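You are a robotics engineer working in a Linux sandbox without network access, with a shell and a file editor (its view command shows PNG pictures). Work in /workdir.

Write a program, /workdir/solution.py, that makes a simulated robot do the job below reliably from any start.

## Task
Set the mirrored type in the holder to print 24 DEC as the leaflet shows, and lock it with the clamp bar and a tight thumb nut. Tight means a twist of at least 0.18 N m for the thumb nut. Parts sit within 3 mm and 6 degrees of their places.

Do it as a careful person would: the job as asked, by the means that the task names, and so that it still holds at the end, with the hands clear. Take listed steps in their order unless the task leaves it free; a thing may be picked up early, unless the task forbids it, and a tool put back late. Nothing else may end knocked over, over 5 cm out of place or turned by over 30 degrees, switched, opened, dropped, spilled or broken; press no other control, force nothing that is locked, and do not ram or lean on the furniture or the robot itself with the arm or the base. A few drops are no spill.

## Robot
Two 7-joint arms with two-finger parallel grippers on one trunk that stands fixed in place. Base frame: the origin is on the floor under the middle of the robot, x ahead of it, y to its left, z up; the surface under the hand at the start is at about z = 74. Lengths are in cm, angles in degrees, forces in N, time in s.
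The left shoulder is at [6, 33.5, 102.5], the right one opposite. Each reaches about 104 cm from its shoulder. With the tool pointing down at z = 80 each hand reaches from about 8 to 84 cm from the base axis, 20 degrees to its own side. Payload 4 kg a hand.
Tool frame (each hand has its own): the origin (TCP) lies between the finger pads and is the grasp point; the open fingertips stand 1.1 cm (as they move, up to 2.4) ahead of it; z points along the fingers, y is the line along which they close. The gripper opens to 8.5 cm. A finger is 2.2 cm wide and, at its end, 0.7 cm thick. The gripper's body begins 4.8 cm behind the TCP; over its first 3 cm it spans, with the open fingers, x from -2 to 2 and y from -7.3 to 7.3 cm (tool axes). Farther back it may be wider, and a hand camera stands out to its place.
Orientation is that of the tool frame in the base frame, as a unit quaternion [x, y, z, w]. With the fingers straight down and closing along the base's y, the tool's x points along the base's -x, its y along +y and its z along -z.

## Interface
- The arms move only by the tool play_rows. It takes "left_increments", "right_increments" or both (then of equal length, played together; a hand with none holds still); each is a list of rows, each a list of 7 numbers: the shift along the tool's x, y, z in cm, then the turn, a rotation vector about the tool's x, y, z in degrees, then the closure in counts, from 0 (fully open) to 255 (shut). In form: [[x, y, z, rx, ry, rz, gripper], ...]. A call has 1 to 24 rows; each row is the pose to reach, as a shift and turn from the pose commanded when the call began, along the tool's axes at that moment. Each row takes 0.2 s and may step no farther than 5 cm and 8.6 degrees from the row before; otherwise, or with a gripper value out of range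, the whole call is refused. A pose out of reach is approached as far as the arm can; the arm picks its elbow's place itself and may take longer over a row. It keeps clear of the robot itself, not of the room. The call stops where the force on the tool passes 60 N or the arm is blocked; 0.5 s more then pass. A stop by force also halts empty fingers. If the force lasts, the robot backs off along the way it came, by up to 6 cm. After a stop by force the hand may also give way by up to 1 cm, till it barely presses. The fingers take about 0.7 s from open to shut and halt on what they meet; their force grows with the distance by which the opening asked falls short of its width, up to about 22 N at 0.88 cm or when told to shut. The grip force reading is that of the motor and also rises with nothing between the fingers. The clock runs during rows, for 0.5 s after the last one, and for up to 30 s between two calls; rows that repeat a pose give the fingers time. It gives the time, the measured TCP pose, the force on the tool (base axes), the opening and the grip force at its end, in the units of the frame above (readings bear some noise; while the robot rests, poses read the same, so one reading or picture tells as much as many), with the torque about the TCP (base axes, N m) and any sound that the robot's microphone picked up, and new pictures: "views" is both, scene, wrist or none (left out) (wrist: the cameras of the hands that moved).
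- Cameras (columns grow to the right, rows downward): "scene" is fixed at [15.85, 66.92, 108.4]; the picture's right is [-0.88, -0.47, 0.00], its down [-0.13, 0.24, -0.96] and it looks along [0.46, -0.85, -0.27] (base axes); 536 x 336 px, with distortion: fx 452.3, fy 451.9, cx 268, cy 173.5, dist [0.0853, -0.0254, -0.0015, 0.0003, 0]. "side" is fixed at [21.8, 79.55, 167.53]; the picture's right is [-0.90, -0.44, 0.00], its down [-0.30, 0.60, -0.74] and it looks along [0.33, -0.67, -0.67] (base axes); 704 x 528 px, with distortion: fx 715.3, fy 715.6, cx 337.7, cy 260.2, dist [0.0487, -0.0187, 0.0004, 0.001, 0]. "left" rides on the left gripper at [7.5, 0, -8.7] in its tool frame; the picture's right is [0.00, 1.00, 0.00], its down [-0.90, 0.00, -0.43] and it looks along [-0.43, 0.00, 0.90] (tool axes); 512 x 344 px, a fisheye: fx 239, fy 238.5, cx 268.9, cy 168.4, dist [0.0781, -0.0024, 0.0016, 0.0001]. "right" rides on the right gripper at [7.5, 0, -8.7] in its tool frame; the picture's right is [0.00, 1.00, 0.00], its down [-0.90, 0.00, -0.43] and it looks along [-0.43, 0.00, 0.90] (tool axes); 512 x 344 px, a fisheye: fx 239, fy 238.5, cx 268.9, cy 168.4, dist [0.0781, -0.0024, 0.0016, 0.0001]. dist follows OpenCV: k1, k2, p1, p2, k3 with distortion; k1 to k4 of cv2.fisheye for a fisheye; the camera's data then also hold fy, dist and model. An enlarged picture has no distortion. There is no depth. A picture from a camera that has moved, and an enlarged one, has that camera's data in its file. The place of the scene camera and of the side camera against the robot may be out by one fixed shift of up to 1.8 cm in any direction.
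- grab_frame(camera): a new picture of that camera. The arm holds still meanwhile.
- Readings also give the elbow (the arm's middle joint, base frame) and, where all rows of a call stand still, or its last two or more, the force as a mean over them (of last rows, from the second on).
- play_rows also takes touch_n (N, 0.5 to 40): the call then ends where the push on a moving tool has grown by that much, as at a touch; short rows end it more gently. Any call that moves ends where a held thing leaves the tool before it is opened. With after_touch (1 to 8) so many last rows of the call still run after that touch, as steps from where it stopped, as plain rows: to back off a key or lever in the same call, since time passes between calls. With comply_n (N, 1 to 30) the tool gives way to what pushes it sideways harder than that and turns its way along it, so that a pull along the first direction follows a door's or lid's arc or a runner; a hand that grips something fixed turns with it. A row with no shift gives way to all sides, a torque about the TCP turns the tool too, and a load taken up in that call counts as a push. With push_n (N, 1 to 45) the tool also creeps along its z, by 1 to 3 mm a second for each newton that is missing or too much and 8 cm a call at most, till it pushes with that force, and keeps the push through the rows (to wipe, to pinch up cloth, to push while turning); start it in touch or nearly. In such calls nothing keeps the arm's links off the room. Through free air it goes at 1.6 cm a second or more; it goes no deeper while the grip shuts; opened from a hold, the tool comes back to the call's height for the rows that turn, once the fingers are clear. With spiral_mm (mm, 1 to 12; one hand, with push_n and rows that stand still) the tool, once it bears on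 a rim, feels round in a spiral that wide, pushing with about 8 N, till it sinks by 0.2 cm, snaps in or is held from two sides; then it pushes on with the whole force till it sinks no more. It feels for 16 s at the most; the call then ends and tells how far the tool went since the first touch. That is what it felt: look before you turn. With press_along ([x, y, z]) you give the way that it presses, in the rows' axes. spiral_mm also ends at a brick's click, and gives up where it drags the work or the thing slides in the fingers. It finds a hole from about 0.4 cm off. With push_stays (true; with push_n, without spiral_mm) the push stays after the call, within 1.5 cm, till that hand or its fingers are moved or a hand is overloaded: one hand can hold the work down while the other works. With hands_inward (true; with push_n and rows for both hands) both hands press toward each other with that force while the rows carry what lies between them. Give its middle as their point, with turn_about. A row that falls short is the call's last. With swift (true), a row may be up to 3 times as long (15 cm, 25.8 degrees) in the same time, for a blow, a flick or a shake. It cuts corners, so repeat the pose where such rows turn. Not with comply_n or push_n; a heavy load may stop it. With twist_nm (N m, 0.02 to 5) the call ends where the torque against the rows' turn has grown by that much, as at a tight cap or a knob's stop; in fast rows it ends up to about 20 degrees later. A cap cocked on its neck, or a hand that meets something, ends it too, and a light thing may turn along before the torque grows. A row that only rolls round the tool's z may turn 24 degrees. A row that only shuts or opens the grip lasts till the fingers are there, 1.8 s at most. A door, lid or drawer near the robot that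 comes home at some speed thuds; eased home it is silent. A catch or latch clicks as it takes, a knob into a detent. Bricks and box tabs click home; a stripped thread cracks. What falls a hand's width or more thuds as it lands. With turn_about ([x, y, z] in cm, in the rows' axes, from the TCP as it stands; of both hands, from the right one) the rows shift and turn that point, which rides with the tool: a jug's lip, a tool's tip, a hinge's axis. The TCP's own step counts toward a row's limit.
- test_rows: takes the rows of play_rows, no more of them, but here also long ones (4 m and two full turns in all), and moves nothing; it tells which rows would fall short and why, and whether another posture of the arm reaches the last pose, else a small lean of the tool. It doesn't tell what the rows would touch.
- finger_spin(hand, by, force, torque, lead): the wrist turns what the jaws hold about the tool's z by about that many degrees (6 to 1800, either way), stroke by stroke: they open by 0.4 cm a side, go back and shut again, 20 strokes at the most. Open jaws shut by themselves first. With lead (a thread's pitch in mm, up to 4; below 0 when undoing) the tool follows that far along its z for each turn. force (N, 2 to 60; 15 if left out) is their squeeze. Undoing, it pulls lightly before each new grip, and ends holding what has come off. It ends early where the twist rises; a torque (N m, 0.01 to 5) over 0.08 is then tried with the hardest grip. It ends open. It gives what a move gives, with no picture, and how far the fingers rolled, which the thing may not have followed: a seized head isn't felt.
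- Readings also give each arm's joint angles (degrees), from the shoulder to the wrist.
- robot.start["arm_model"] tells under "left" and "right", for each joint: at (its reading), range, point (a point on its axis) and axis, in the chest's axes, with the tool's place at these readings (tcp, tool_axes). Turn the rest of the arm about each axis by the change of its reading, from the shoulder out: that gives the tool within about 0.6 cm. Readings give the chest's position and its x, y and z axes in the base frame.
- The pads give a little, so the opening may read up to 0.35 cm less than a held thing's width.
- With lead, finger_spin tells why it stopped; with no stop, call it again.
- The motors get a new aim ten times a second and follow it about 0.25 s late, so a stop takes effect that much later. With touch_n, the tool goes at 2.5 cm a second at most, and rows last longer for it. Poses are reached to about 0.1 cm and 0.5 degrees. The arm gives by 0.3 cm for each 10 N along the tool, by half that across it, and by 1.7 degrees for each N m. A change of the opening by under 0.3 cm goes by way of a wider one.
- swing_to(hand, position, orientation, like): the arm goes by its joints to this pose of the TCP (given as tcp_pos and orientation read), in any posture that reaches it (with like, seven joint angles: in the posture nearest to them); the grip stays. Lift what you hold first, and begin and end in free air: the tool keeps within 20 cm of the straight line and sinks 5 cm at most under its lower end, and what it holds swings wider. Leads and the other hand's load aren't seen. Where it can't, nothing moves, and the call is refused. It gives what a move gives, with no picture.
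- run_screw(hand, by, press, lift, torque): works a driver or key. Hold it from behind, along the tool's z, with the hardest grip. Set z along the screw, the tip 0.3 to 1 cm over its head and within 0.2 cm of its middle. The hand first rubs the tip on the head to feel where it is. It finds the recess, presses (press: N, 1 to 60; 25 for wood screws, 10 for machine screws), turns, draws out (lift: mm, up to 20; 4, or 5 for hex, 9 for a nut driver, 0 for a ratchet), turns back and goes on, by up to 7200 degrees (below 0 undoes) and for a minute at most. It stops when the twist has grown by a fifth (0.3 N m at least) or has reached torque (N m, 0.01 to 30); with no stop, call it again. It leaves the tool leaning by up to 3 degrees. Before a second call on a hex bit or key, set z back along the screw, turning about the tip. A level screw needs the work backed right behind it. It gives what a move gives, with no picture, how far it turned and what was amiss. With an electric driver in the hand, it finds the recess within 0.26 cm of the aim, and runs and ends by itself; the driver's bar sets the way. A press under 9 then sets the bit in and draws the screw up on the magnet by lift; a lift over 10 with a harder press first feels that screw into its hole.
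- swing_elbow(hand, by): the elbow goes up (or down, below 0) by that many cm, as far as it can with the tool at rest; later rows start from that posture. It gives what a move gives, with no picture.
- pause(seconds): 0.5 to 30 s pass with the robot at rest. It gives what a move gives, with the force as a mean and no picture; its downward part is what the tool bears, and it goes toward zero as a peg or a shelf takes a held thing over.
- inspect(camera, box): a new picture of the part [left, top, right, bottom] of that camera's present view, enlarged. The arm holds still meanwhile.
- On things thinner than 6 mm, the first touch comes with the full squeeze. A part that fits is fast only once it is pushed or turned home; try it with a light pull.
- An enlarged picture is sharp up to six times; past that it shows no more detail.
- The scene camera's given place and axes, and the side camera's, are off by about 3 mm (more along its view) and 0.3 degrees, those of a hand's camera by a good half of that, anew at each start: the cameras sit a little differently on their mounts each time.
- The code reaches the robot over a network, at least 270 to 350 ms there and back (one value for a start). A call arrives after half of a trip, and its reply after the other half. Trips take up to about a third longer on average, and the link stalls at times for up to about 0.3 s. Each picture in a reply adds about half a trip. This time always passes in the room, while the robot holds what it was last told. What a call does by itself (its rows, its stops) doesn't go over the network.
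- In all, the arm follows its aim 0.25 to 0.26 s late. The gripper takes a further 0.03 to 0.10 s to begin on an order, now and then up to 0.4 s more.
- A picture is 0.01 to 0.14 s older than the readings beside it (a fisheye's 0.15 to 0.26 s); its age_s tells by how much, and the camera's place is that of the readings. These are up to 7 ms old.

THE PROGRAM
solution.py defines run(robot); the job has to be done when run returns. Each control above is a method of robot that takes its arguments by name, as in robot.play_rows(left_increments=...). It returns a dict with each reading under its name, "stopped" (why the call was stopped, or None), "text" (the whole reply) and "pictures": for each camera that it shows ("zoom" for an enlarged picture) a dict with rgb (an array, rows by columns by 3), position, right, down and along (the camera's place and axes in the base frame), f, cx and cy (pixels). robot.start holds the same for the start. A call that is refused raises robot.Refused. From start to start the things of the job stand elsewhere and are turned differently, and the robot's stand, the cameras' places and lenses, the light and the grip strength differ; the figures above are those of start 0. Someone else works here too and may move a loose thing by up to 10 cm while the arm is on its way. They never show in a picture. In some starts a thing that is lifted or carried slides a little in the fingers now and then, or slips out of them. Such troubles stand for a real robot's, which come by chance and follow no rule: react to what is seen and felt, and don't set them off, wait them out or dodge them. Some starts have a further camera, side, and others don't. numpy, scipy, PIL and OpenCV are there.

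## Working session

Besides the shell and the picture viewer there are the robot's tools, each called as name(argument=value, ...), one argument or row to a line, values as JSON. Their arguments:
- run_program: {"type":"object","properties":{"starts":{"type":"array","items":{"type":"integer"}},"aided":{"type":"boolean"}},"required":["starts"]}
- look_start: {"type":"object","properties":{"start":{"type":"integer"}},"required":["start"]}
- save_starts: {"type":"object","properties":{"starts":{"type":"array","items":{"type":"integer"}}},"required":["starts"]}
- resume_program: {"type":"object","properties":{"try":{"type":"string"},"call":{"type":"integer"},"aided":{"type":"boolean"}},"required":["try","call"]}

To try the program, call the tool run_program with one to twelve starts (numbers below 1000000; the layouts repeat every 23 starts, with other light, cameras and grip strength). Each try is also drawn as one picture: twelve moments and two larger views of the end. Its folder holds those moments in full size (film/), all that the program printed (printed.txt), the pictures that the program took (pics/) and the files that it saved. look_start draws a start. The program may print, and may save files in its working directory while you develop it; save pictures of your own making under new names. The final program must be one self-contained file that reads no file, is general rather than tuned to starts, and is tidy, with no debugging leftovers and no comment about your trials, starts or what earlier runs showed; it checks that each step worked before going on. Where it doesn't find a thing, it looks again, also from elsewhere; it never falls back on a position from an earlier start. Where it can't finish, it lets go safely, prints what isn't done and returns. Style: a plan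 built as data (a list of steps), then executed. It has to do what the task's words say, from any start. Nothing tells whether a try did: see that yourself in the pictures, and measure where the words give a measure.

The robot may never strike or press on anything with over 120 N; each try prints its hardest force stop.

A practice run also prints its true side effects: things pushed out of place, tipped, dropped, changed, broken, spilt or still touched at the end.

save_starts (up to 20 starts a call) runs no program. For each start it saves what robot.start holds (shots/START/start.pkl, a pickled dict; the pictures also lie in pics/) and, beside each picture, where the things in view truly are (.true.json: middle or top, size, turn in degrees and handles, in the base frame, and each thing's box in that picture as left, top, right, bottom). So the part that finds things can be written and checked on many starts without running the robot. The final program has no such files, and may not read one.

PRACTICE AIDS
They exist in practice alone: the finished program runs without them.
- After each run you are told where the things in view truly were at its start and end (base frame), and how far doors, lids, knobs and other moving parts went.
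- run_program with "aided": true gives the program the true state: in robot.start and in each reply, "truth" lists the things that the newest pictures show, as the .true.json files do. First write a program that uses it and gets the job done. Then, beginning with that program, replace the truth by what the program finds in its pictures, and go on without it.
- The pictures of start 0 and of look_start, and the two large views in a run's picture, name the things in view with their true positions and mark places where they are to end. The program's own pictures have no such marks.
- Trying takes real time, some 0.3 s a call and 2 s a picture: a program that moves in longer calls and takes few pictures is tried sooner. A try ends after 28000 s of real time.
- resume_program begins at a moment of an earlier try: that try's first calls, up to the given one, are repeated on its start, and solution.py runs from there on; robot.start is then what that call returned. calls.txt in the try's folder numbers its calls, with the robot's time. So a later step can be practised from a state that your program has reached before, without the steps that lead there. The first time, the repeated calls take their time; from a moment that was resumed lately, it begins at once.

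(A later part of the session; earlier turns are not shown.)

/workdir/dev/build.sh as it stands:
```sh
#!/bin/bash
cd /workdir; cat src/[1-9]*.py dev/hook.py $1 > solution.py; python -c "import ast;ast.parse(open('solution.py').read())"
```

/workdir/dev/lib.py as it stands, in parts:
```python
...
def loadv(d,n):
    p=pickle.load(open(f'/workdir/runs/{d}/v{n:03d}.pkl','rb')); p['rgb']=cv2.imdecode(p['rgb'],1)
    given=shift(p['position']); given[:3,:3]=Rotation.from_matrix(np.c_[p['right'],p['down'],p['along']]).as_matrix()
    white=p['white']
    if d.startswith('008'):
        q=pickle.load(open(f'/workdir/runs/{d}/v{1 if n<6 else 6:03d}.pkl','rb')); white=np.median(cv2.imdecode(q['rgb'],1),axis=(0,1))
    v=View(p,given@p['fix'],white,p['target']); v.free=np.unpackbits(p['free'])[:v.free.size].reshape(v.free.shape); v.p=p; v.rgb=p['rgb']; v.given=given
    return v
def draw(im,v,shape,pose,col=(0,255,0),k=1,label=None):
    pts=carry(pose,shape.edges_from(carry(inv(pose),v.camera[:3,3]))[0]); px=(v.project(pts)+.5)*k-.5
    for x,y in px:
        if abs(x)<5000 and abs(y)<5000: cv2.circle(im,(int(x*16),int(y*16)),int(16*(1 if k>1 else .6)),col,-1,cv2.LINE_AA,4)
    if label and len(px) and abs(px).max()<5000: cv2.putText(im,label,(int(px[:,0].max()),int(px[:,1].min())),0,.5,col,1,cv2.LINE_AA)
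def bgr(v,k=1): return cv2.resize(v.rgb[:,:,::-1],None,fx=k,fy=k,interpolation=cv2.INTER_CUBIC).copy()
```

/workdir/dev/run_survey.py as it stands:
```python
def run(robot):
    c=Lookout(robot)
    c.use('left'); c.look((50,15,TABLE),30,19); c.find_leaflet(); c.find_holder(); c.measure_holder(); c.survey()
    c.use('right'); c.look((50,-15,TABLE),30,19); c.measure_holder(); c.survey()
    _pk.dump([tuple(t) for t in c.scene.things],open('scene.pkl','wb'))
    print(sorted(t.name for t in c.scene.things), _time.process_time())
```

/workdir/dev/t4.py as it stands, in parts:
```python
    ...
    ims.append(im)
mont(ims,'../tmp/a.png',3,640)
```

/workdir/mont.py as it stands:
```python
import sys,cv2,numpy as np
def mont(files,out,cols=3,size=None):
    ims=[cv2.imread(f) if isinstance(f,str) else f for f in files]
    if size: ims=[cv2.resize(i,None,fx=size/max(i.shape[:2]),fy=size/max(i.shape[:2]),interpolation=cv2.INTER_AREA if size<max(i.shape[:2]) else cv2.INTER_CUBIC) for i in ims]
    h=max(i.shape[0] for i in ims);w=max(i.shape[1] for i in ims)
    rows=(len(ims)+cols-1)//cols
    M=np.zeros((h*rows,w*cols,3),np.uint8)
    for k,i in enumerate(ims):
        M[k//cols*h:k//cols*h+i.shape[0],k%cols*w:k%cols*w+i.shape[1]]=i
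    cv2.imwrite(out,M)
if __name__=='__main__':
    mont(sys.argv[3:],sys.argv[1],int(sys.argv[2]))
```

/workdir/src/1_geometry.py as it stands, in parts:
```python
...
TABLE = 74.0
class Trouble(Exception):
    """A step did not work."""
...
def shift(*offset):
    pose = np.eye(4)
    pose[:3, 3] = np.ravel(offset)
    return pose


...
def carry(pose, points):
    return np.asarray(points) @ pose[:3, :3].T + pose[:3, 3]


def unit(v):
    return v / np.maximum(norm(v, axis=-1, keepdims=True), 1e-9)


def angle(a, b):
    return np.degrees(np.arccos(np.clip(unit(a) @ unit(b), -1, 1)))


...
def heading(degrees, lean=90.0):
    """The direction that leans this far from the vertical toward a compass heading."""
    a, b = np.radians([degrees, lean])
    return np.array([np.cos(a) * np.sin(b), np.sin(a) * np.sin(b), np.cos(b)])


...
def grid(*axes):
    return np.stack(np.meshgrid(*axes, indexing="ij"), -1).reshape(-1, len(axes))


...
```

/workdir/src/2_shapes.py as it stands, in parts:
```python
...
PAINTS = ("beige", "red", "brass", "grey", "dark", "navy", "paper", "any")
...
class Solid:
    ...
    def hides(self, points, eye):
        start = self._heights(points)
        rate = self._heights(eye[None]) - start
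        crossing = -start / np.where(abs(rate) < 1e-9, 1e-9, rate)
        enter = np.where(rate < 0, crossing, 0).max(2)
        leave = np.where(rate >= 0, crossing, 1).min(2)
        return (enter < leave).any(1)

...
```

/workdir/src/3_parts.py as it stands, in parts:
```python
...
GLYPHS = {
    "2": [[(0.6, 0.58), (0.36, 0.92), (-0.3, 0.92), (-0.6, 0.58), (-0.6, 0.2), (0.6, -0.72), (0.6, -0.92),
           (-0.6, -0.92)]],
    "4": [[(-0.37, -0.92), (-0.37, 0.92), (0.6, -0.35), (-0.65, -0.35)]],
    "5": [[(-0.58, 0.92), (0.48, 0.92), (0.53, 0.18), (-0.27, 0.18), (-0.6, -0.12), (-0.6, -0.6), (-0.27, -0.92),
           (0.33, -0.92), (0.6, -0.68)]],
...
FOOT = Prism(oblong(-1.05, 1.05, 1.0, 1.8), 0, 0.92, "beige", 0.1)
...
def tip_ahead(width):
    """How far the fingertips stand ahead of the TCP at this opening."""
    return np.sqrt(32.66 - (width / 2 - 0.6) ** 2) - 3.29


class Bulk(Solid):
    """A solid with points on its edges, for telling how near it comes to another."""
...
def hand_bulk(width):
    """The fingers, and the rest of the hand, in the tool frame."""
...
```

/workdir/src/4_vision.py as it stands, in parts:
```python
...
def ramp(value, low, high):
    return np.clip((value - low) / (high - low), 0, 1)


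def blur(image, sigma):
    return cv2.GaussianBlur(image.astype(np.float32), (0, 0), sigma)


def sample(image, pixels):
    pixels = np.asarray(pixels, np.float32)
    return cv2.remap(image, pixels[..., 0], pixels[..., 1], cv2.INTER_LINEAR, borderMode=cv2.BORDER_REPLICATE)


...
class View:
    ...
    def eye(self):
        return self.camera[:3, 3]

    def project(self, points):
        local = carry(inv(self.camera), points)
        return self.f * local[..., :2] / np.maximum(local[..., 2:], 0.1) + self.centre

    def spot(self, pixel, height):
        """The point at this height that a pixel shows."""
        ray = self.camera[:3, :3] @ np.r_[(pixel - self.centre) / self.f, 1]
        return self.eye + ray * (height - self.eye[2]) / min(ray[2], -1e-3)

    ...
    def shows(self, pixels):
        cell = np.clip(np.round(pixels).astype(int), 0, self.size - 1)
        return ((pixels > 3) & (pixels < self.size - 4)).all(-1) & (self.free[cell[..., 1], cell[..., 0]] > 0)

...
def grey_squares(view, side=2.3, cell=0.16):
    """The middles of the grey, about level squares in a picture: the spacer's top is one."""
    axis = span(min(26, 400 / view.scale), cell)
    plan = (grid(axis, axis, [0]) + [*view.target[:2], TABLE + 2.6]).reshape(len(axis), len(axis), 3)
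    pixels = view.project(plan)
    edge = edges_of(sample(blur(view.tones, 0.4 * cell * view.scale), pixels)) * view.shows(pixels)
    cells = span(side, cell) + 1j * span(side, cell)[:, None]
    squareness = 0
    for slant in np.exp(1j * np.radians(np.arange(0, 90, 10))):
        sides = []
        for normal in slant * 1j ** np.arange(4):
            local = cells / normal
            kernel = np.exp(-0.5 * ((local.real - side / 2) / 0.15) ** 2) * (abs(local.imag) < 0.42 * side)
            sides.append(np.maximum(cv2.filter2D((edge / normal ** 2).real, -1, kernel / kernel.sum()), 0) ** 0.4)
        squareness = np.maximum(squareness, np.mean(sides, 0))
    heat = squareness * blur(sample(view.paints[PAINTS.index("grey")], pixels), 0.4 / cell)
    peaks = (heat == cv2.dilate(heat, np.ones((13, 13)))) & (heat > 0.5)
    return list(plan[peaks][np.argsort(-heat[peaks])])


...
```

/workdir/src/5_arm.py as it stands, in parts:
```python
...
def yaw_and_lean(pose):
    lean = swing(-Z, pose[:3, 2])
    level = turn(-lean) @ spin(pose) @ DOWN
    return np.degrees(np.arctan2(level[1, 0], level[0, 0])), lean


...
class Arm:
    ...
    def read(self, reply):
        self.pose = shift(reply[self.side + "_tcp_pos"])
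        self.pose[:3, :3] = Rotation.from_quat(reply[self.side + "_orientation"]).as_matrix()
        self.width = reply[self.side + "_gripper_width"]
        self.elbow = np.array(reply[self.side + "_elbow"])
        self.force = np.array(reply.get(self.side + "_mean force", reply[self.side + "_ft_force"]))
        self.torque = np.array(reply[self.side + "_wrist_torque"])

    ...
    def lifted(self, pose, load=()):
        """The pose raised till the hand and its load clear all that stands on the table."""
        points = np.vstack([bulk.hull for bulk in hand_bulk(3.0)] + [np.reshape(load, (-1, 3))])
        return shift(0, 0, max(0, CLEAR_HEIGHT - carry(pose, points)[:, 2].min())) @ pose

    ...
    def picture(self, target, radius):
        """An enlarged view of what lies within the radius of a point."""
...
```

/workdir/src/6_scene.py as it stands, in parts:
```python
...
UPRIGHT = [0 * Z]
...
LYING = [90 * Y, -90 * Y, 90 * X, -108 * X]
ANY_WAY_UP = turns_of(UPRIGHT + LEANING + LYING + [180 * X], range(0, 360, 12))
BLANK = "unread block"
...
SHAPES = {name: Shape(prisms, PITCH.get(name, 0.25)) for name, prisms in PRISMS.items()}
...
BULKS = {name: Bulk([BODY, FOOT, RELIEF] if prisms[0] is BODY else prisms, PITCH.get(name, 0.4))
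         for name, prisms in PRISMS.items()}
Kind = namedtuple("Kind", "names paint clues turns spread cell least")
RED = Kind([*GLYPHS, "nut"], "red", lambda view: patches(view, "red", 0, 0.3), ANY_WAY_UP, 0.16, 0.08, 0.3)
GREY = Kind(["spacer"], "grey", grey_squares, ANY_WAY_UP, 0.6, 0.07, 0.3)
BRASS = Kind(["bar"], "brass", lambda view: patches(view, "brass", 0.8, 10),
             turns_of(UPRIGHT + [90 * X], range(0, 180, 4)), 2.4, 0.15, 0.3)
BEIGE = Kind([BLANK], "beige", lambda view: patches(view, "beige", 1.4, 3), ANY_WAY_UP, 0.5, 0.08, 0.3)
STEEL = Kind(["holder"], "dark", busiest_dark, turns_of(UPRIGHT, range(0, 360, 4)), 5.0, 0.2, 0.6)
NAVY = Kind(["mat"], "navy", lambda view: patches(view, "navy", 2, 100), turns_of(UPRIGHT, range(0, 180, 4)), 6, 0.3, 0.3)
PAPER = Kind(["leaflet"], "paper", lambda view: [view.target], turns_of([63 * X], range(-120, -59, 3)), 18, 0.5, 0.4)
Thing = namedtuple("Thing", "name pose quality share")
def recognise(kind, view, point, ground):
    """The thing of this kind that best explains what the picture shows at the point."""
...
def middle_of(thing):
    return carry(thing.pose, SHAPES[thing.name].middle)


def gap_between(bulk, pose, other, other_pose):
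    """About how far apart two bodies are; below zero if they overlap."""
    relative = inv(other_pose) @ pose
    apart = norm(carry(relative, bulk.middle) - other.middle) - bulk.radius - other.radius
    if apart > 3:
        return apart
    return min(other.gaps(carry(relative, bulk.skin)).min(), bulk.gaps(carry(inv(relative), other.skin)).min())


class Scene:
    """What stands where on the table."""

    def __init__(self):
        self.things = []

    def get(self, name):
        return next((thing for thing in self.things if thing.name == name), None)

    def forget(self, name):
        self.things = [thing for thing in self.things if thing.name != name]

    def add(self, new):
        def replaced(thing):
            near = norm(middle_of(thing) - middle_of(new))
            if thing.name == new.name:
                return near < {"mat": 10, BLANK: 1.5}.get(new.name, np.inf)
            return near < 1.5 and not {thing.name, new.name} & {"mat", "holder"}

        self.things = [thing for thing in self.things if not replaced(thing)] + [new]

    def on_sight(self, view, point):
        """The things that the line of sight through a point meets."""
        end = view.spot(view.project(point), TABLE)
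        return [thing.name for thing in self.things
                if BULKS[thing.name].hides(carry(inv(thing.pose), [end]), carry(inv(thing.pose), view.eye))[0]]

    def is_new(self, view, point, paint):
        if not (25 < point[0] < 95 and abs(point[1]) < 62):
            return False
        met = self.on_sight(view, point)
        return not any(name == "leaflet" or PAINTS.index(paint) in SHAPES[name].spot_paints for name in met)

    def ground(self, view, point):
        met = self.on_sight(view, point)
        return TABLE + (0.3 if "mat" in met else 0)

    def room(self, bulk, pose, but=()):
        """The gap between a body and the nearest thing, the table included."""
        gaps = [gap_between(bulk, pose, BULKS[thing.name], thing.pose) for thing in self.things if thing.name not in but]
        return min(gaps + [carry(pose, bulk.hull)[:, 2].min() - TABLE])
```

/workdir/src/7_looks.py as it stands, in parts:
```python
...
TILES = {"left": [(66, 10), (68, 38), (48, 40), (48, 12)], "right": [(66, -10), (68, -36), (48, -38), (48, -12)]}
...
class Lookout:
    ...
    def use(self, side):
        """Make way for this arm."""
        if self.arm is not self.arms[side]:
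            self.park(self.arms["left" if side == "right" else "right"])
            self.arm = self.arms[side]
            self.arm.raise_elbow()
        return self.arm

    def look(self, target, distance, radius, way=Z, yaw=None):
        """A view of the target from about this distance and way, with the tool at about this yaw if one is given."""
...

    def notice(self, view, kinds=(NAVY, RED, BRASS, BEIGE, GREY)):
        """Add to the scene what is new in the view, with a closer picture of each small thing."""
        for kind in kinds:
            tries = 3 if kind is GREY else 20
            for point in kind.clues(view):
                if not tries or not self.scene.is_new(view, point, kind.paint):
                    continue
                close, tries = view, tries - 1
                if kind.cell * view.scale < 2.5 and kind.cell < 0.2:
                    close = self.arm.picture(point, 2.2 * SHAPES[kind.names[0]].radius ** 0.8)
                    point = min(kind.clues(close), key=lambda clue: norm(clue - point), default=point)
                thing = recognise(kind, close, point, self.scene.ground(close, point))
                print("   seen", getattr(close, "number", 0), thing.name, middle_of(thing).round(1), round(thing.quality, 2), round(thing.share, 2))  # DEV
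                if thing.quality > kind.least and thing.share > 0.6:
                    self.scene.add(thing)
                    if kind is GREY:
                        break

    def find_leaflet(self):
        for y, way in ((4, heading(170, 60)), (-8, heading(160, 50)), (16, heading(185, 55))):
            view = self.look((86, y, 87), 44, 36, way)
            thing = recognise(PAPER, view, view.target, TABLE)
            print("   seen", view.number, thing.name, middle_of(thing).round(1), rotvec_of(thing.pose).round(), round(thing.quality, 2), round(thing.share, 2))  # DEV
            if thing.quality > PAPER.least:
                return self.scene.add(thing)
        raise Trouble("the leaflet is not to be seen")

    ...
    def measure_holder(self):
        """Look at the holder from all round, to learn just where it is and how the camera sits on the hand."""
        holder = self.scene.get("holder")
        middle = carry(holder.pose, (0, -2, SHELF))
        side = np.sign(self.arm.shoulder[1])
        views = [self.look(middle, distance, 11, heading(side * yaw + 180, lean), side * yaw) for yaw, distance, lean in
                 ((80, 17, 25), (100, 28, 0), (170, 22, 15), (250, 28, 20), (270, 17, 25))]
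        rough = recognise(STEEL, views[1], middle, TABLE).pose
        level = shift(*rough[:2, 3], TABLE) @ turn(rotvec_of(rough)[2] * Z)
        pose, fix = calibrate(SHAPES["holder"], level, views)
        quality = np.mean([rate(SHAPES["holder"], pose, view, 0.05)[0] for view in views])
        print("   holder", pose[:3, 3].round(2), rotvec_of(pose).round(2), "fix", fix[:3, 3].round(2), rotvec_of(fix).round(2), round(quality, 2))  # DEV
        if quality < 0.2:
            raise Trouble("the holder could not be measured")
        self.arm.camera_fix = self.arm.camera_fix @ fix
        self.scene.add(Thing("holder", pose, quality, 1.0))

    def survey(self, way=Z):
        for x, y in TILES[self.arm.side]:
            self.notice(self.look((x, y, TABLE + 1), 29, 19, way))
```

run_program(
  starts=[4],
)

```text
start 4: the program crashed; ended at 66 s after 40 calls; force stops 0; side effects: none; picture: runs/009_start4/film.png
truly, at the start (base frame, cm): letter c block middle [69.1, 18.4, 76.1], turned -51.0 degrees; letter d block middle [58.7, 24.5, 75.1], turned 137.0 degrees; letter e block middle [75.1, 25.2, 76.1], turned -16.0 degrees; figure two block middle [64.7, -33.9, 76.1], turned 67.0 degrees; blank spacer middle [71.5, -22.0, 75.5], turned -89.0 degrees; figure four block middle [55.6, -15.3, 75.5], turned 68.0 degrees; clamp bar middle [80.5, -4.6, 74.5], turned -80.0 degrees; thumb nut middle [73.7, -43.1, 75.3], turned -14.0 degrees; letter n block middle [65.3, 23.5, 76.1], turned -87.0 degrees; letter a block middle [65.3, 11.5, 76.1], turned -88.0 degrees; figure five block middle [65.3, -26.5, 76.1], turned -87.0 degrees
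truly, at the end (base frame, cm): letter c block middle [69.1, 18.4, 76.1], turned -51.0 degrees; letter d block middle [58.7, 24.5, 75.1], turned 137.0 degrees; letter e block middle [75.1, 25.2, 76.1], turned -16.0 degrees; figure two block middle [64.7, -33.9, 76.1], turned 67.0 degrees; blank spacer middle [71.5, -22.0, 75.5], turned -89.0 degrees; figure four block middle [55.6, -15.3, 75.5], turned 68.0 degrees; clamp bar middle [80.5, -4.6, 74.5], turned -80.0 degrees; thumb nut middle [73.7, -43.1, 75.3], turned -14.0 degrees; letter a block middle [65.3, 11.5, 76.1], turned -88.0 degrees; letter n block middle [65.3, 23.5, 76.1], turned -87.0 degrees; figure five block middle [65.3, -26.5, 76.1], turned -87.0 degrees; figure six block middle [71.9, -35.5, 76.1], turned -85.0 degrees
   seen 2 leaflet [96.7 -8.7 87.4] [ 50. -47. -76.] 0.5 0.96
   seen 3 holder [69.6 -9.6 76.4] 0.67 0.87
   holder [71.74 -7.52 74.  ] [ -0.   0. -90.] fix [-0.11  0.14  0.06] [ 0.05 -0.06 -0.05] 0.71
   seen 9 mat [68.  17.5 74.1] 0.88 0.83
   seen 10 C [69.1 18.4 75.8] 0.69 0.78
   seen 11 A [65.3 11.5 75.8] 0.81 1.0
   seen 12 4 [ 55.6 -15.2  75.5] 0.79 0.99
   seen 13 bar [80.4 -4.7 74.5] 0.8 0.88
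   seen 14 spacer [69.6  1.8 75.2] 0.59 1.0
   seen 16 E [75.2 24.9 75.5] 0.64 1.0
   seen 17 N [65.3 23.4 75.8] 0.75 1.0
   seen 18 unread block [58.9 24.6 75.1] 0.77 1.0
   seen 19 spacer [60.7 16.8 75.8] 0.31 1.0
   seen 21 N [58.7 24.6 75.1] 0.65 1.0
   seen 22 N [65.4 23.4 75.8] 0.75 1.0
   seen 23 unread block [58.8 24.6 75.1] 0.51 1.0
   seen 24 spacer [29.8 30.2 75.6] 0.46 0.9
Traceback (most recent call last):
  File "solution.py", line 926, in run
    c.use('left'); c.look((50,15,TABLE),30,19); c.find_leaflet(); c.find_holder(); c.measure_holder(); c.survey()
                                                                                                       ~~~~~~~~^^
  File "solution.py", line 904, in survey
    self.notice(self.look((x, y, TABLE + 1), 29, 19, way))
    ~~~~~~~~~~~^^^^^^^^^^^^^^^^^^^^^^^^^^^^^^^^^^^^^^^^^^^
  File "solution.py", line 860, in notice
    close = self.arm.picture(point, 2.2 * SHAPES[kind.names[0]].radius ** 0.8)
  File "solution.py", line 917, in _saving
    try: view = _picture(self, target, radius)
                ~~~~~~~~^^^^^^^^^^^^^^^^^^^^^^
  File "solution.py", line 672, in picture
    picture = self.robot.inspect(camera=self.side, box=box)["pictures"]["zoom"]
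              ~~~~~~~~~~~~~~~~~~^^^^^^^^^^^^^^^^^^^^^^^^^^^
  File "solution.py", line 915, in inspect
    s.r = real.inspect(**k); return s.r
          ~~~~~~~~~~~~^^^^^
Refused: the box must be [left, top, right, bottom]
```

```bash
cd /workdir/dev; cat > t6.py <<'EOF'
from lib import *
d=sys.argv[1]; ims=[]
K=dict(r=RED,g=GREY,b=BRASS,e=BEIGE,h=STEEL,n=NAVY,p=PAPER)
for a in sys.argv[2:]:
    n,kind=int(a[:-1]),K[a[-1]]
    v=loadv(d,n); im=bgr(v)
    pt=min(kind.clues(v),key=lambda c:norm(c-v.target),default=v.target)
    b=recognise(kind,v,pt,TABLE+.3*(kind.cell<.1))
    print(n,b.name,middle_of(b).round(2),round(b.quality,2),round(b.share,2),'scale',round(v.scale))
    draw(im,v,SHAPES[b.name],b.pose,label='%s %.2f'%(b.name,b.quality)); cv2.putText(im,str(n),(4,16),0,.6,(0,255,0),2); ims.append(im)
mont(ims,'../tmp/a.png',4,480)
EOF
python t6.py 009_start4 4h 5h 6h 8h 10r 11r 14g 16r 18e 19g 21r 24g
```

```text
4 holder [69.68 -7.69 76.33] 0.87 0.93 scale 21
5 holder [69.72 -7.67 76.41] 0.86 1.0 scale 21
6 holder [69.9  -7.68 76.4 ] 0.86 0.99 scale 22
8 holder [69.93 -7.38 76.35] 0.89 0.95 scale 18
10 C [69.13 18.42 75.81] 0.69 0.78 scale 50
11 A [65.3  11.49 75.81] 0.81 1.0 scale 46
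14 spacer [69.5   1.65 75.8 ] 0.6 1.0 scale 59
16 E [75.16 25.08 75.82] 0.73 1.0 scale 56
18 unread block [58.94 24.73 75.38] 0.71 1.0 scale 55
19 spacer [60.7  16.83 75.76] 0.31 1.0 scale 55
21 N [58.58 24.75 75.39] 0.57 1.0 scale 54
24 spacer [29.96 30.25 75.87] 0.46 0.9 scale 48
```

View /workdir/tmp/a.png

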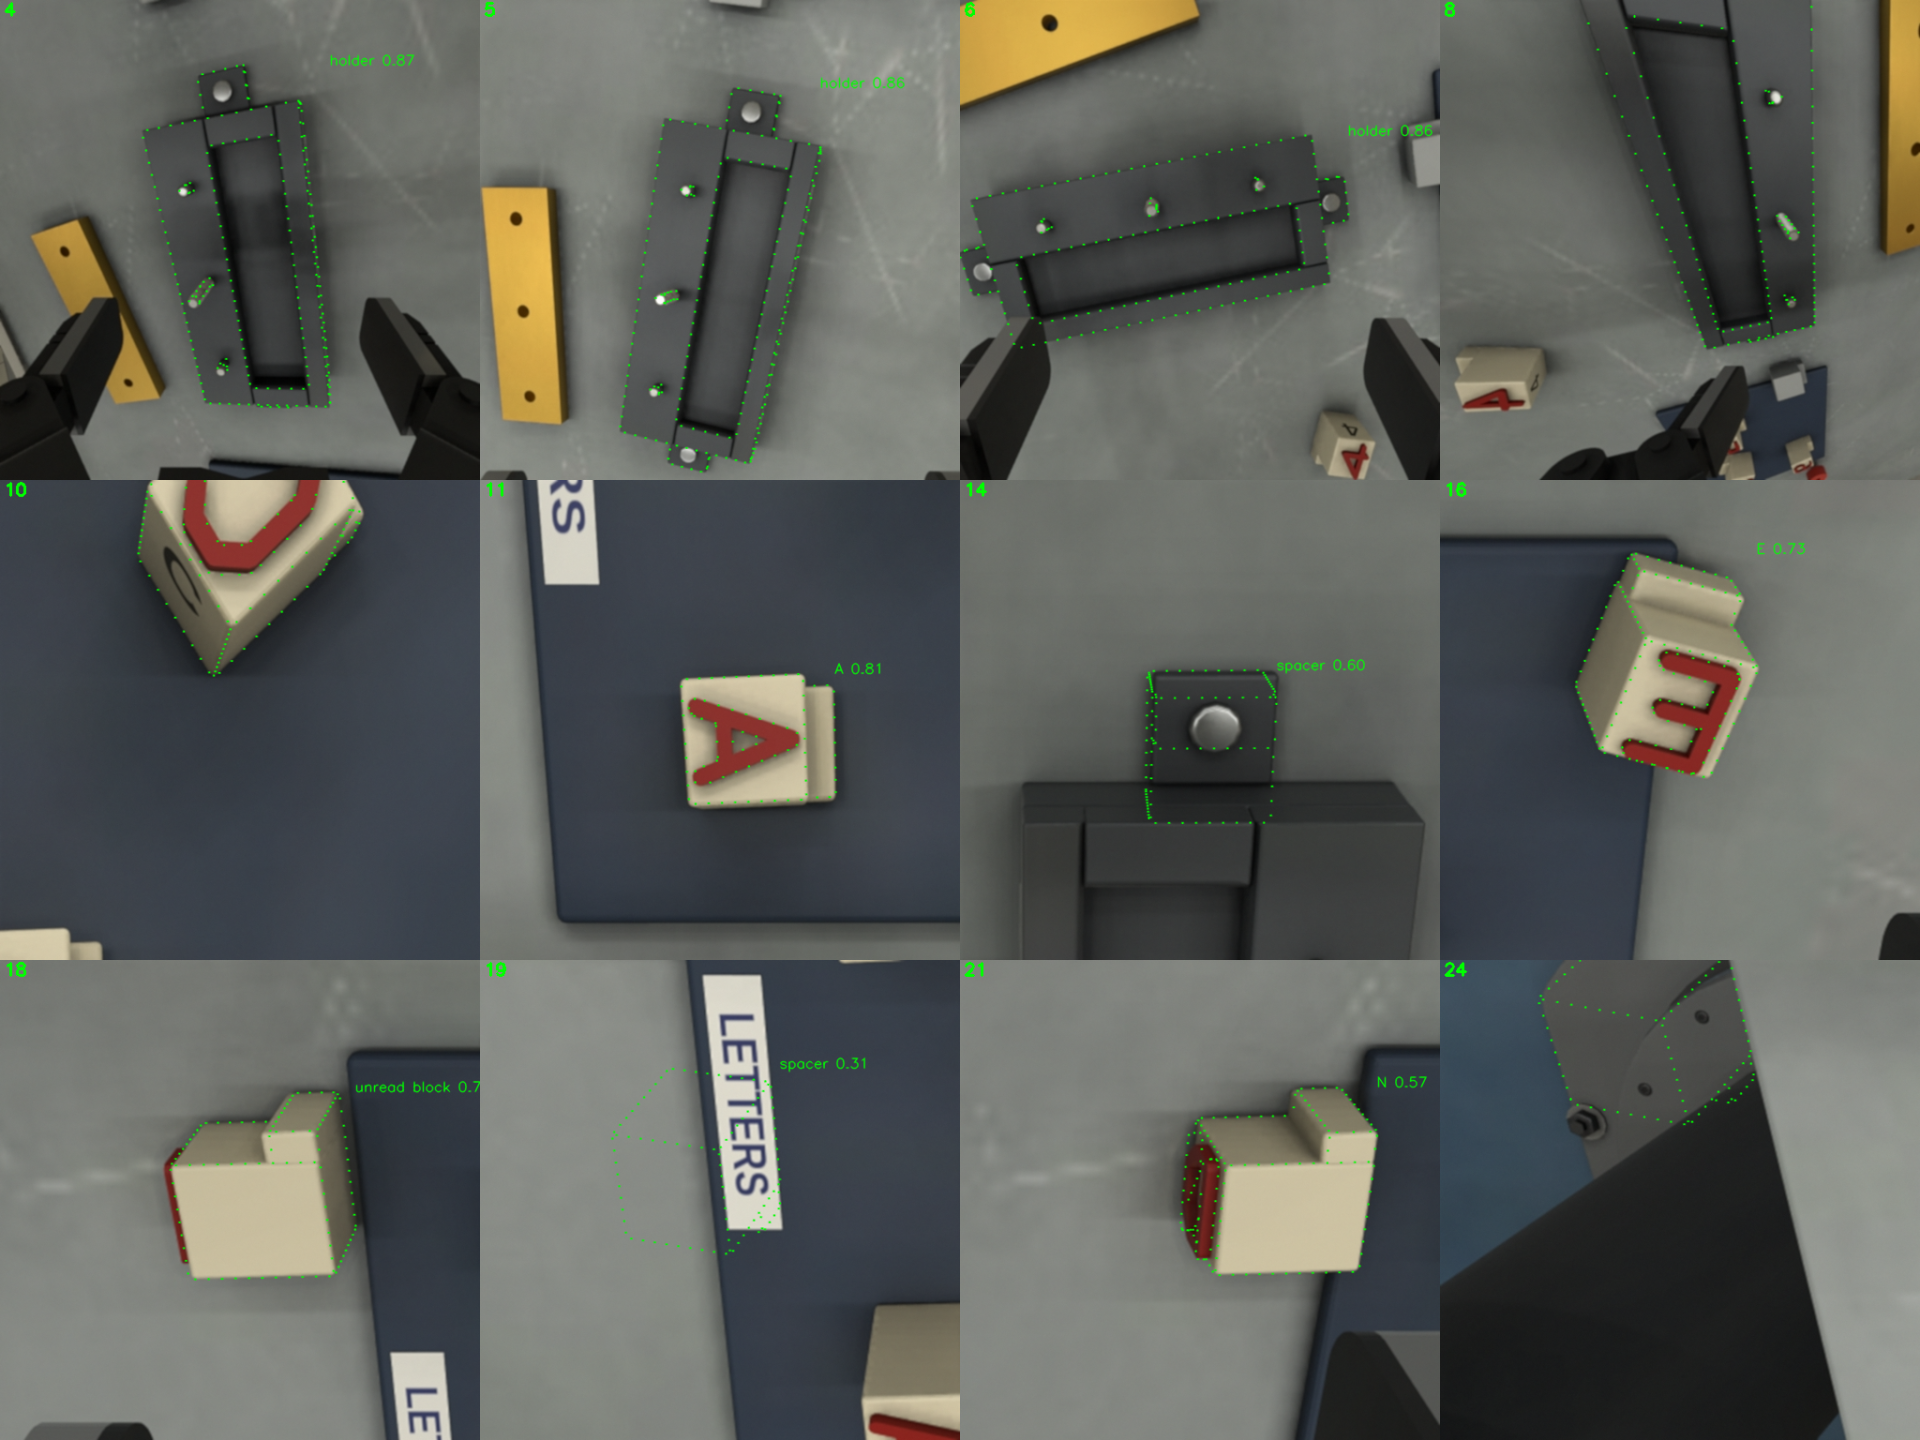

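```bash
cd /workdir && python - <<'EOF'
s=open('src/4_vision.py').read()
s=s.replace('''    heat = squareness * blur(sample(view.paints[PAINTS.index("grey")], pixels), 0.4 / cell)
''','''    pale = view.paints[PAINTS.index("grey")] * ramp(view.tones[..., 0], -0.5, -0.3)
    heat = squareness * blur(sample(pale, pixels), 0.4 / cell)
''').replace("(heat > 0.5)","(heat > 0.6)")
open('src/4_vision.py','w').write(s)

s=open('src/6_scene.py').read()
s=s.replace("grey_squares, ANY_WAY_UP, 0.6, 0.07, 0.3)","grey_squares, ANY_WAY_UP, 0.6, 0.07, 0.6)")
s=s.replace("ANY_WAY_UP, 0.16, 0.08, 0.3)","ANY_WAY_UP, 0.16, 0.08, 0.45)").replace("2.4, 0.15, 0.3)","2.4, 0.15, 0.55)").replace("0.5, 0.08, 0.3)","0.5, 0.08, 0.45)").replace("6, 0.3, 0.3)","6, 0.3, 0.6)")
a=s.index('class Scene')
s=s[:a]+'''class Scene:
    """What stands where on the table."""

    def __init__(self):
        self.things = []
        self.seated = {"holder"}

    def get(self, name):
        return next((thing for thing in self.things if thing.name == name), None)

    def forget(self, name):
        self.things = [thing for thing in self.things if thing.name != name]
        self.seated.discard(name)

    def put(self, name, pose):
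        self.forget(name)
        self.things.append(Thing(name, pose, 1.0, 1.0))

    def add(self, new):
        """Take in a sighting, unless it is at odds with a better one."""
        def clashes(thing):
            apart = norm(middle_of(thing) - middle_of(new))
            if thing.name == new.name:
                return apart < {"mat": 10, BLANK: 1.5}.get(new.name, np.inf)
            return apart < 1.5 and not {thing.name, new.name} & {"mat", "holder"}

        def worth(thing):
            return thing.quality * thing.share * (0.5 if thing.name == BLANK else 1)

        if all(worth(thing) < worth(new) for thing in self.things if clashes(thing)):
            self.things = [thing for thing in self.things if not clashes(thing)] + [new]

    def is_new(self, view, point, paint):
        """Whether a patch of this paint lies on the table, and no thing that is known well accounts for it."""
        end = view.spot(view.project(point), TABLE)
        for thing in self.things:
            has_paint = PAINTS.index(paint) in SHAPES[thing.name].spot_paints and thing.share > 0.9
            if has_paint or thing.name == "leaflet" or paint == "grey" and thing.name != "mat":
                if BULKS[thing.name].hides(carry(inv(thing.pose), [end]), carry(inv(thing.pose), view.eye))[0]:
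                    return False
        return 33 < point[0] < 95 and abs(point[1]) < 62

    def ground(self, point):
        """The height on which a thing at this place most likely stands."""
        height = 0
        for thing in self.things:
            x, y, _ = carry(inv(thing.pose), point)
            if thing.name == "mat":
                height = max(height, 0.6 * ramp(max(abs(x) - 9.5, abs(y) - 7.5), 1, -1))
            elif thing.name == "holder" and abs(x) < 8 and abs(y + 2) < 3.7:
                height = max(height, 2.1)
        return TABLE + height

    def screen(self, view, name, pose):
        """Tell the view what may hide parts of the named thing."""
        middle = carry(pose, SHAPES[name].middle)
        view.screens = [(BULKS[thing.name], thing.pose) for thing in self.things
                        if thing.name not in (name, "mat", "leaflet", BLANK) and norm(middle_of(thing) - middle) < 11]

    def room(self, bulk, pose, but=None):
        """The gap between a body and the nearest thing, the table included. Loose things count as a little larger."""
        gaps = [gap_between(bulk, pose, BULKS[thing.name], thing.pose) - 0.25 * (thing.name not in self.seated)
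                for thing in self.things if thing.name != but]
        return min(gaps + [carry(pose, bulk.hull)[:, 2].min() - TABLE])
'''
open('src/6_scene.py','w').write(s)

s=open('src/7_looks.py').read()
a=s.index('    def notice(');b=s.index('    def find_leaflet')
s=s[:a]+'''    def notice(self, view, kinds=(NAVY, RED, BRASS, BEIGE, GREY)):
        """Add to the scene what is new in the view, with a closer picture of each small thing."""
        for kind in kinds:
            for point in kind.clues(view):
                inside = view.shows(view.project(point + grid((-1, 1), (-1, 1), [0]))).all()
                if not (inside and self.scene.is_new(view, point, kind.paint)):
                    continue
                close = view
                if kind.cell * view.scale < 2.2 and kind.cell < 0.2:
                    close = self.arm.picture(point, 2.2 * SHAPES[kind.names[0]].radius ** 0.8)
                    point = min(kind.clues(close), key=lambda clue: norm(clue - point), default=point)
                thing = recognise(kind, close, point, self.scene.ground(point) if kind.cell < 0.2 else TABLE)
                if thing.name in GLYPHS and angle(thing.pose[:3, 2], close.eye - point) > 62:
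                    thing = thing._replace(name=BLANK)
                print("   seen", getattr(close, "number", 0), thing.name, middle_of(thing).round(1), round(thing.quality, 2), round(thing.share, 2))  # DEV
                if thing.quality > kind.least and thing.share > 0.6:
                    self.scene.add(thing)

'''+s[b:]
s=s.replace('self.scene.add(Thing("holder", pose, quality, 1.0))','self.scene.seat("holder", pose)')
a=s.index('    def survey(')
s=s[:a]+'''    def survey(self, way=Z):
        for x, y in TILES[self.arm.side]:
            self.notice(self.look((x, y, TABLE + 1), 29, 19, way))

    def look_at(self, target, distance, radius, way=Z):
        """A view with the arm that is nearer to the target, unless the one in use is near enough."""
        if abs(target[1] - self.arm.shoulder[1]) > 45:
            self.use("left" if target[1] > 0 else "right")
        return self.look(target, distance, radius, way)

    def read_blanks(self):
        """Look at the face of each block whose glyph has not shown yet."""
        for thing in [thing for thing in self.scene.things if thing.name == BLANK]:
            self.scene.things.remove(thing)
            self.notice(self.look_at(middle_of(thing), 20, 7, unit(thing.pose[:3, 2] + 1.05 * Z)))

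    def find(self, name, near=None):
        """Look for a thing: round the given place, then all over the table from several sides."""
        def searches():
            for way in (Z, heading(150, 25)) * (near is not None):
                yield self.notice(self.look_at((*near[:2], TABLE + 1), 30, 19, way))
                yield self.read_blanks()
            yield self.read_blanks()
            for way in (heading(120, 25), heading(240, 25)):
                for side in sorted(self.arms, key=lambda side: side != self.arm.side):
                    self.use(side)
                    yield self.survey(way)
                    yield self.read_blanks()

        if self.scene.get(name) or any(self.scene.get(name) for _ in searches()):
            return
        blank = self.scene.get(BLANK)
        if not blank or name not in GLYPHS:
            raise Trouble(f"{name} is not to be seen")
        self.scene.things.remove(blank)
        self.scene.put(name, blank.pose)
'''
s=s.replace("self.scene.things.remove(thing)","self.scene.drop(thing)").replace("self.scene.things.remove(blank)","self.scene.drop(blank)")
open('src/7_looks.py','w').write(s)
s=open('src/6_scene.py').read()
s=s.replace('''        self.seated = {"holder"}
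''','''        self.seated = set()
''').replace('''    def put(self, name, pose):''','''    def drop(self, old):
        self.things = [thing for thing in self.things if thing is not old]

    def put(self, name, pose):''').replace('''    def add(self, new):''','''    def seat(self, name, pose):
        self.put(name, pose)
        self.seated.add(name)

    def add(self, new):''')
open('src/6_scene.py','w').write(s)
EOF
cat > src/8_grips.py <<'EOF'
# ---------------------------------------------------------------- choosing how to take a part

# A grip is the tool's pose in the part's frame; a move takes a part with it to a goal.
Grip = namedtuple("Grip", "cost tool width")
Move = namedtuple("Move", "side grip symmetry opening goal final")
Handle = namedtuple("Handle", "core sides depths slides symmetries")
BLOCK_HANDLE = Handle(1.4 * Z, ((Y, 2.4), (X, 2.2)), (0.1, -0.15, -0.4), (0, 0.25, 0.5, 0.75), (0,))
HANDLES = {
    "bar": Handle(0.54 * Z, ((Y, 3.78), (Z, 1.08)), (0, -0.2, -0.45), (0, 1.2), (0, 180)),
    "nut": Handle(2.05 * Z, ((Y, 2.7),), (0.45, 0.2, -0.1), (0,), range(0, 360, 30)),
}
FOOT_BULK = Bulk([FOOT], 0.3)
STAGES = sorted(product(range(41, 60, 3), range(-15, 16, 3)), key=lambda spot: norm(np.subtract(spot, (48, 0))))


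@lru_cache(None)
def grips_of(name):
    """The ways of pinching a part, the surest first."""
    handle, grips = HANDLES.get(name, BLOCK_HANDLE), []
    slides = sorted({side * slide for slide in handle.slides for side in (-1, 1)})
    leans = [0] + [side * lean for lean in (8, 16, 24, 32, 45, 58, 75, 90, 105, 122, 135, 150, 165) for side in (-1, 1)]
    for (axis, width), side, lean, skew in product(handle.sides, (1, -1), leans + [180], (0, -4, 4, -8, 8)):
        across, down = side * axis, -Y if axis is Z else -Z
        tool = np.eye(4)
        tool[:3, :3] = np.c_[np.cross(across, down), across, down]
        tool = tool @ turn(lean * Y) @ turn(skew * X)
        for (shallow, depth), slide in product(enumerate(handle.depths), slides):
            pose = shift(handle.core) @ tool @ shift(slide, 0, depth - tip_ahead(width))
            grips.append(Grip(6 * shallow + 8 * abs(slide) + 8 * abs(skew), pose, width))
    return grips


class Planner:
    """Chooses an arm, a grip and, where the part can't go straight to its place, a spot to set it down on the way."""

    def __init__(self, arms, scene):
        self.arms, self.scene = arms, scene

    def fits(self, name, pose, width):
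        fingers, rest = hand_bulk(round(width, 1))
        return self.scene.room(fingers, pose, name) > 0.1 and self.scene.room(rest, pose, name) > 0.7

    def reaches(self, arm, pose):
        return arm.reaches(pose) and arm.reaches(arm.lifted(pose @ shift(0, 0, -3)) @ shift(0, 0, -1.5), 0.2)

    def opening_for(self, name, pose, grip):
        """The opening with which the hand gets round the part, or None."""
        fingers = hand_bulk(grip.width)[0]
        if name not in HANDLES and gap_between(fingers, grip.tool, FOOT_BULK, np.eye(4)) < 0.25:
            return None
        if self.fits(name, pose, grip.width):
            for spare in (2.0, 1.2, 0.6):
                if all(self.fits(name, pose @ shift(0, 0, -back), grip.width + spare) for back in (0, 1.5, 3)):
                    return grip.width + spare
        return None

    def can_leave(self, arm, name, pose, width):
        return self.reaches(arm, pose) and all(self.fits(name, shift(0, 0, rise) @ pose, width + spare)
                                               for rise, spare in ((0, -0.2), (0, 0.5), (1.5, -0.2), (1.5, 0.5)))

    def takes(self, name, grips, in_use):
        """The arms and grips that can take the part where it lies, the best first."""
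        choices, pose = [], self.scene.get(name).pose
        for degrees in HANDLES.get(name, BLOCK_HANDLE).symmetries:
            symmetry = turn(degrees * Z)
            for grip in grips:
                tool = pose @ symmetry @ grip.tool
                lean = angle(tool[:3, 2], -Z)
                for side in self.arms if lean < 62 else ():
                    cost = grip.cost + 0.5 * lean + 4 * (side != in_use) + 0.03 * angle(tool[:3, 0], self.arms[side].aim[:3, 0])
                    choices.append((cost, len(choices), side, grip, symmetry, tool))
        for _, _, side, grip, symmetry, tool in sorted(choices):
            if self.reaches(self.arms[side], tool):
                yield side, grip, symmetry, tool

    def stage_for(self, arm, name, grip, rests):
        """A pose on a free spot of the table, in reach of both arms, at which this grip can leave the part."""
        bulk, now = BULKS[name], yaw_and_lean(arm.aim)[0]
        for rest in (turn(rest) for rest in rests if angle((turn(rest) @ grip.tool)[:3, 2], -Z) < 62):
            rest = shift(-carry(rest, bulk.middle) * [1, 1, 0] - carry(rest, bulk.hull)[:, 2].min() * Z) @ rest
            yaws = now - yaw_and_lean(rest @ grip.tool)[0] + np.array(sorted(range(-180, 180, 30), key=abs))
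            for margin, (x, y), yaw in product((4.5, 2.8), STAGES, yaws):
                pose = shift(x, y, TABLE) @ turn(yaw * Z) @ rest
                if self.reaches(arm, pose @ grip.tool) and self.scene.free_round(name, pose) > margin:
                    if self.can_leave(arm, name, pose @ grip.tool, grip.width + 0.7):
                        return pose
        return None

    def move_for(self, name, places, in_use):
        """The next move that brings the part nearer to one of these places, which are all alike."""
        limit = {"nut": 1, "bar": 17}.get(name, 33)
        final = [grip for grip in grips_of(name) if angle(grip.tool[:3, 2], -Z) < limit and abs(grip.tool[1, 1]) > 0.9999]
        for side, grip, symmetry, tool in self.takes(name, final, in_use):
            goal = next((place for place in places if self.can_leave(self.arms[side], name, place @ grip.tool, grip.width)), None)
            opening = goal is not None and self.opening_for(name, tool, grip)
            if opening:
                return Move(side, grip, symmetry, opening, goal, True)
        rests = UPRIGHT if self.scene.get(name).pose[2, 2] > -0.6 else LYING[:3]
        usable = [grip for grip in grips_of(name) if any(angle((turn(rest) @ grip.tool)[:3, 2], -Z) < 62 for rest in rests)]
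        for side, grip, symmetry, tool in self.takes(name, usable, in_use):
            opening = self.opening_for(name, tool, grip)
            goal = self.stage_for(self.arms[side], name, grip, rests) if opening else None
            if goal is not None:
                return Move(side, grip, symmetry, opening, goal, False)
        raise Trouble(f"no hand can take {name}")
EOF
python - <<'EOF'
s=open('/workdir/src/6_scene.py').read()
s+='''
    def free_round(self, name, pose):
        """The gap between the named part, were it at this pose, and the nearest other thing."""
        return min(gap_between(BULKS[name], pose, BULKS[thing.name], thing.pose) + 2.5 * (thing.name == "mat")
                   for thing in self.things if thing.name != name)
'''
s=s.replace("    if apart > 3:\n","    if apart > 5:\n")
open('/workdir/src/6_scene.py','w').write(s)
EOF
dev/build.sh dev/run_survey.py; sed -i 's/c.measure_holder(); c.survey()$/c.measure_holder(); c.survey(); c.read_blanks()/' dev/run_survey.py; dev/build.sh dev/run_survey.py
```

```text
(no output)
```

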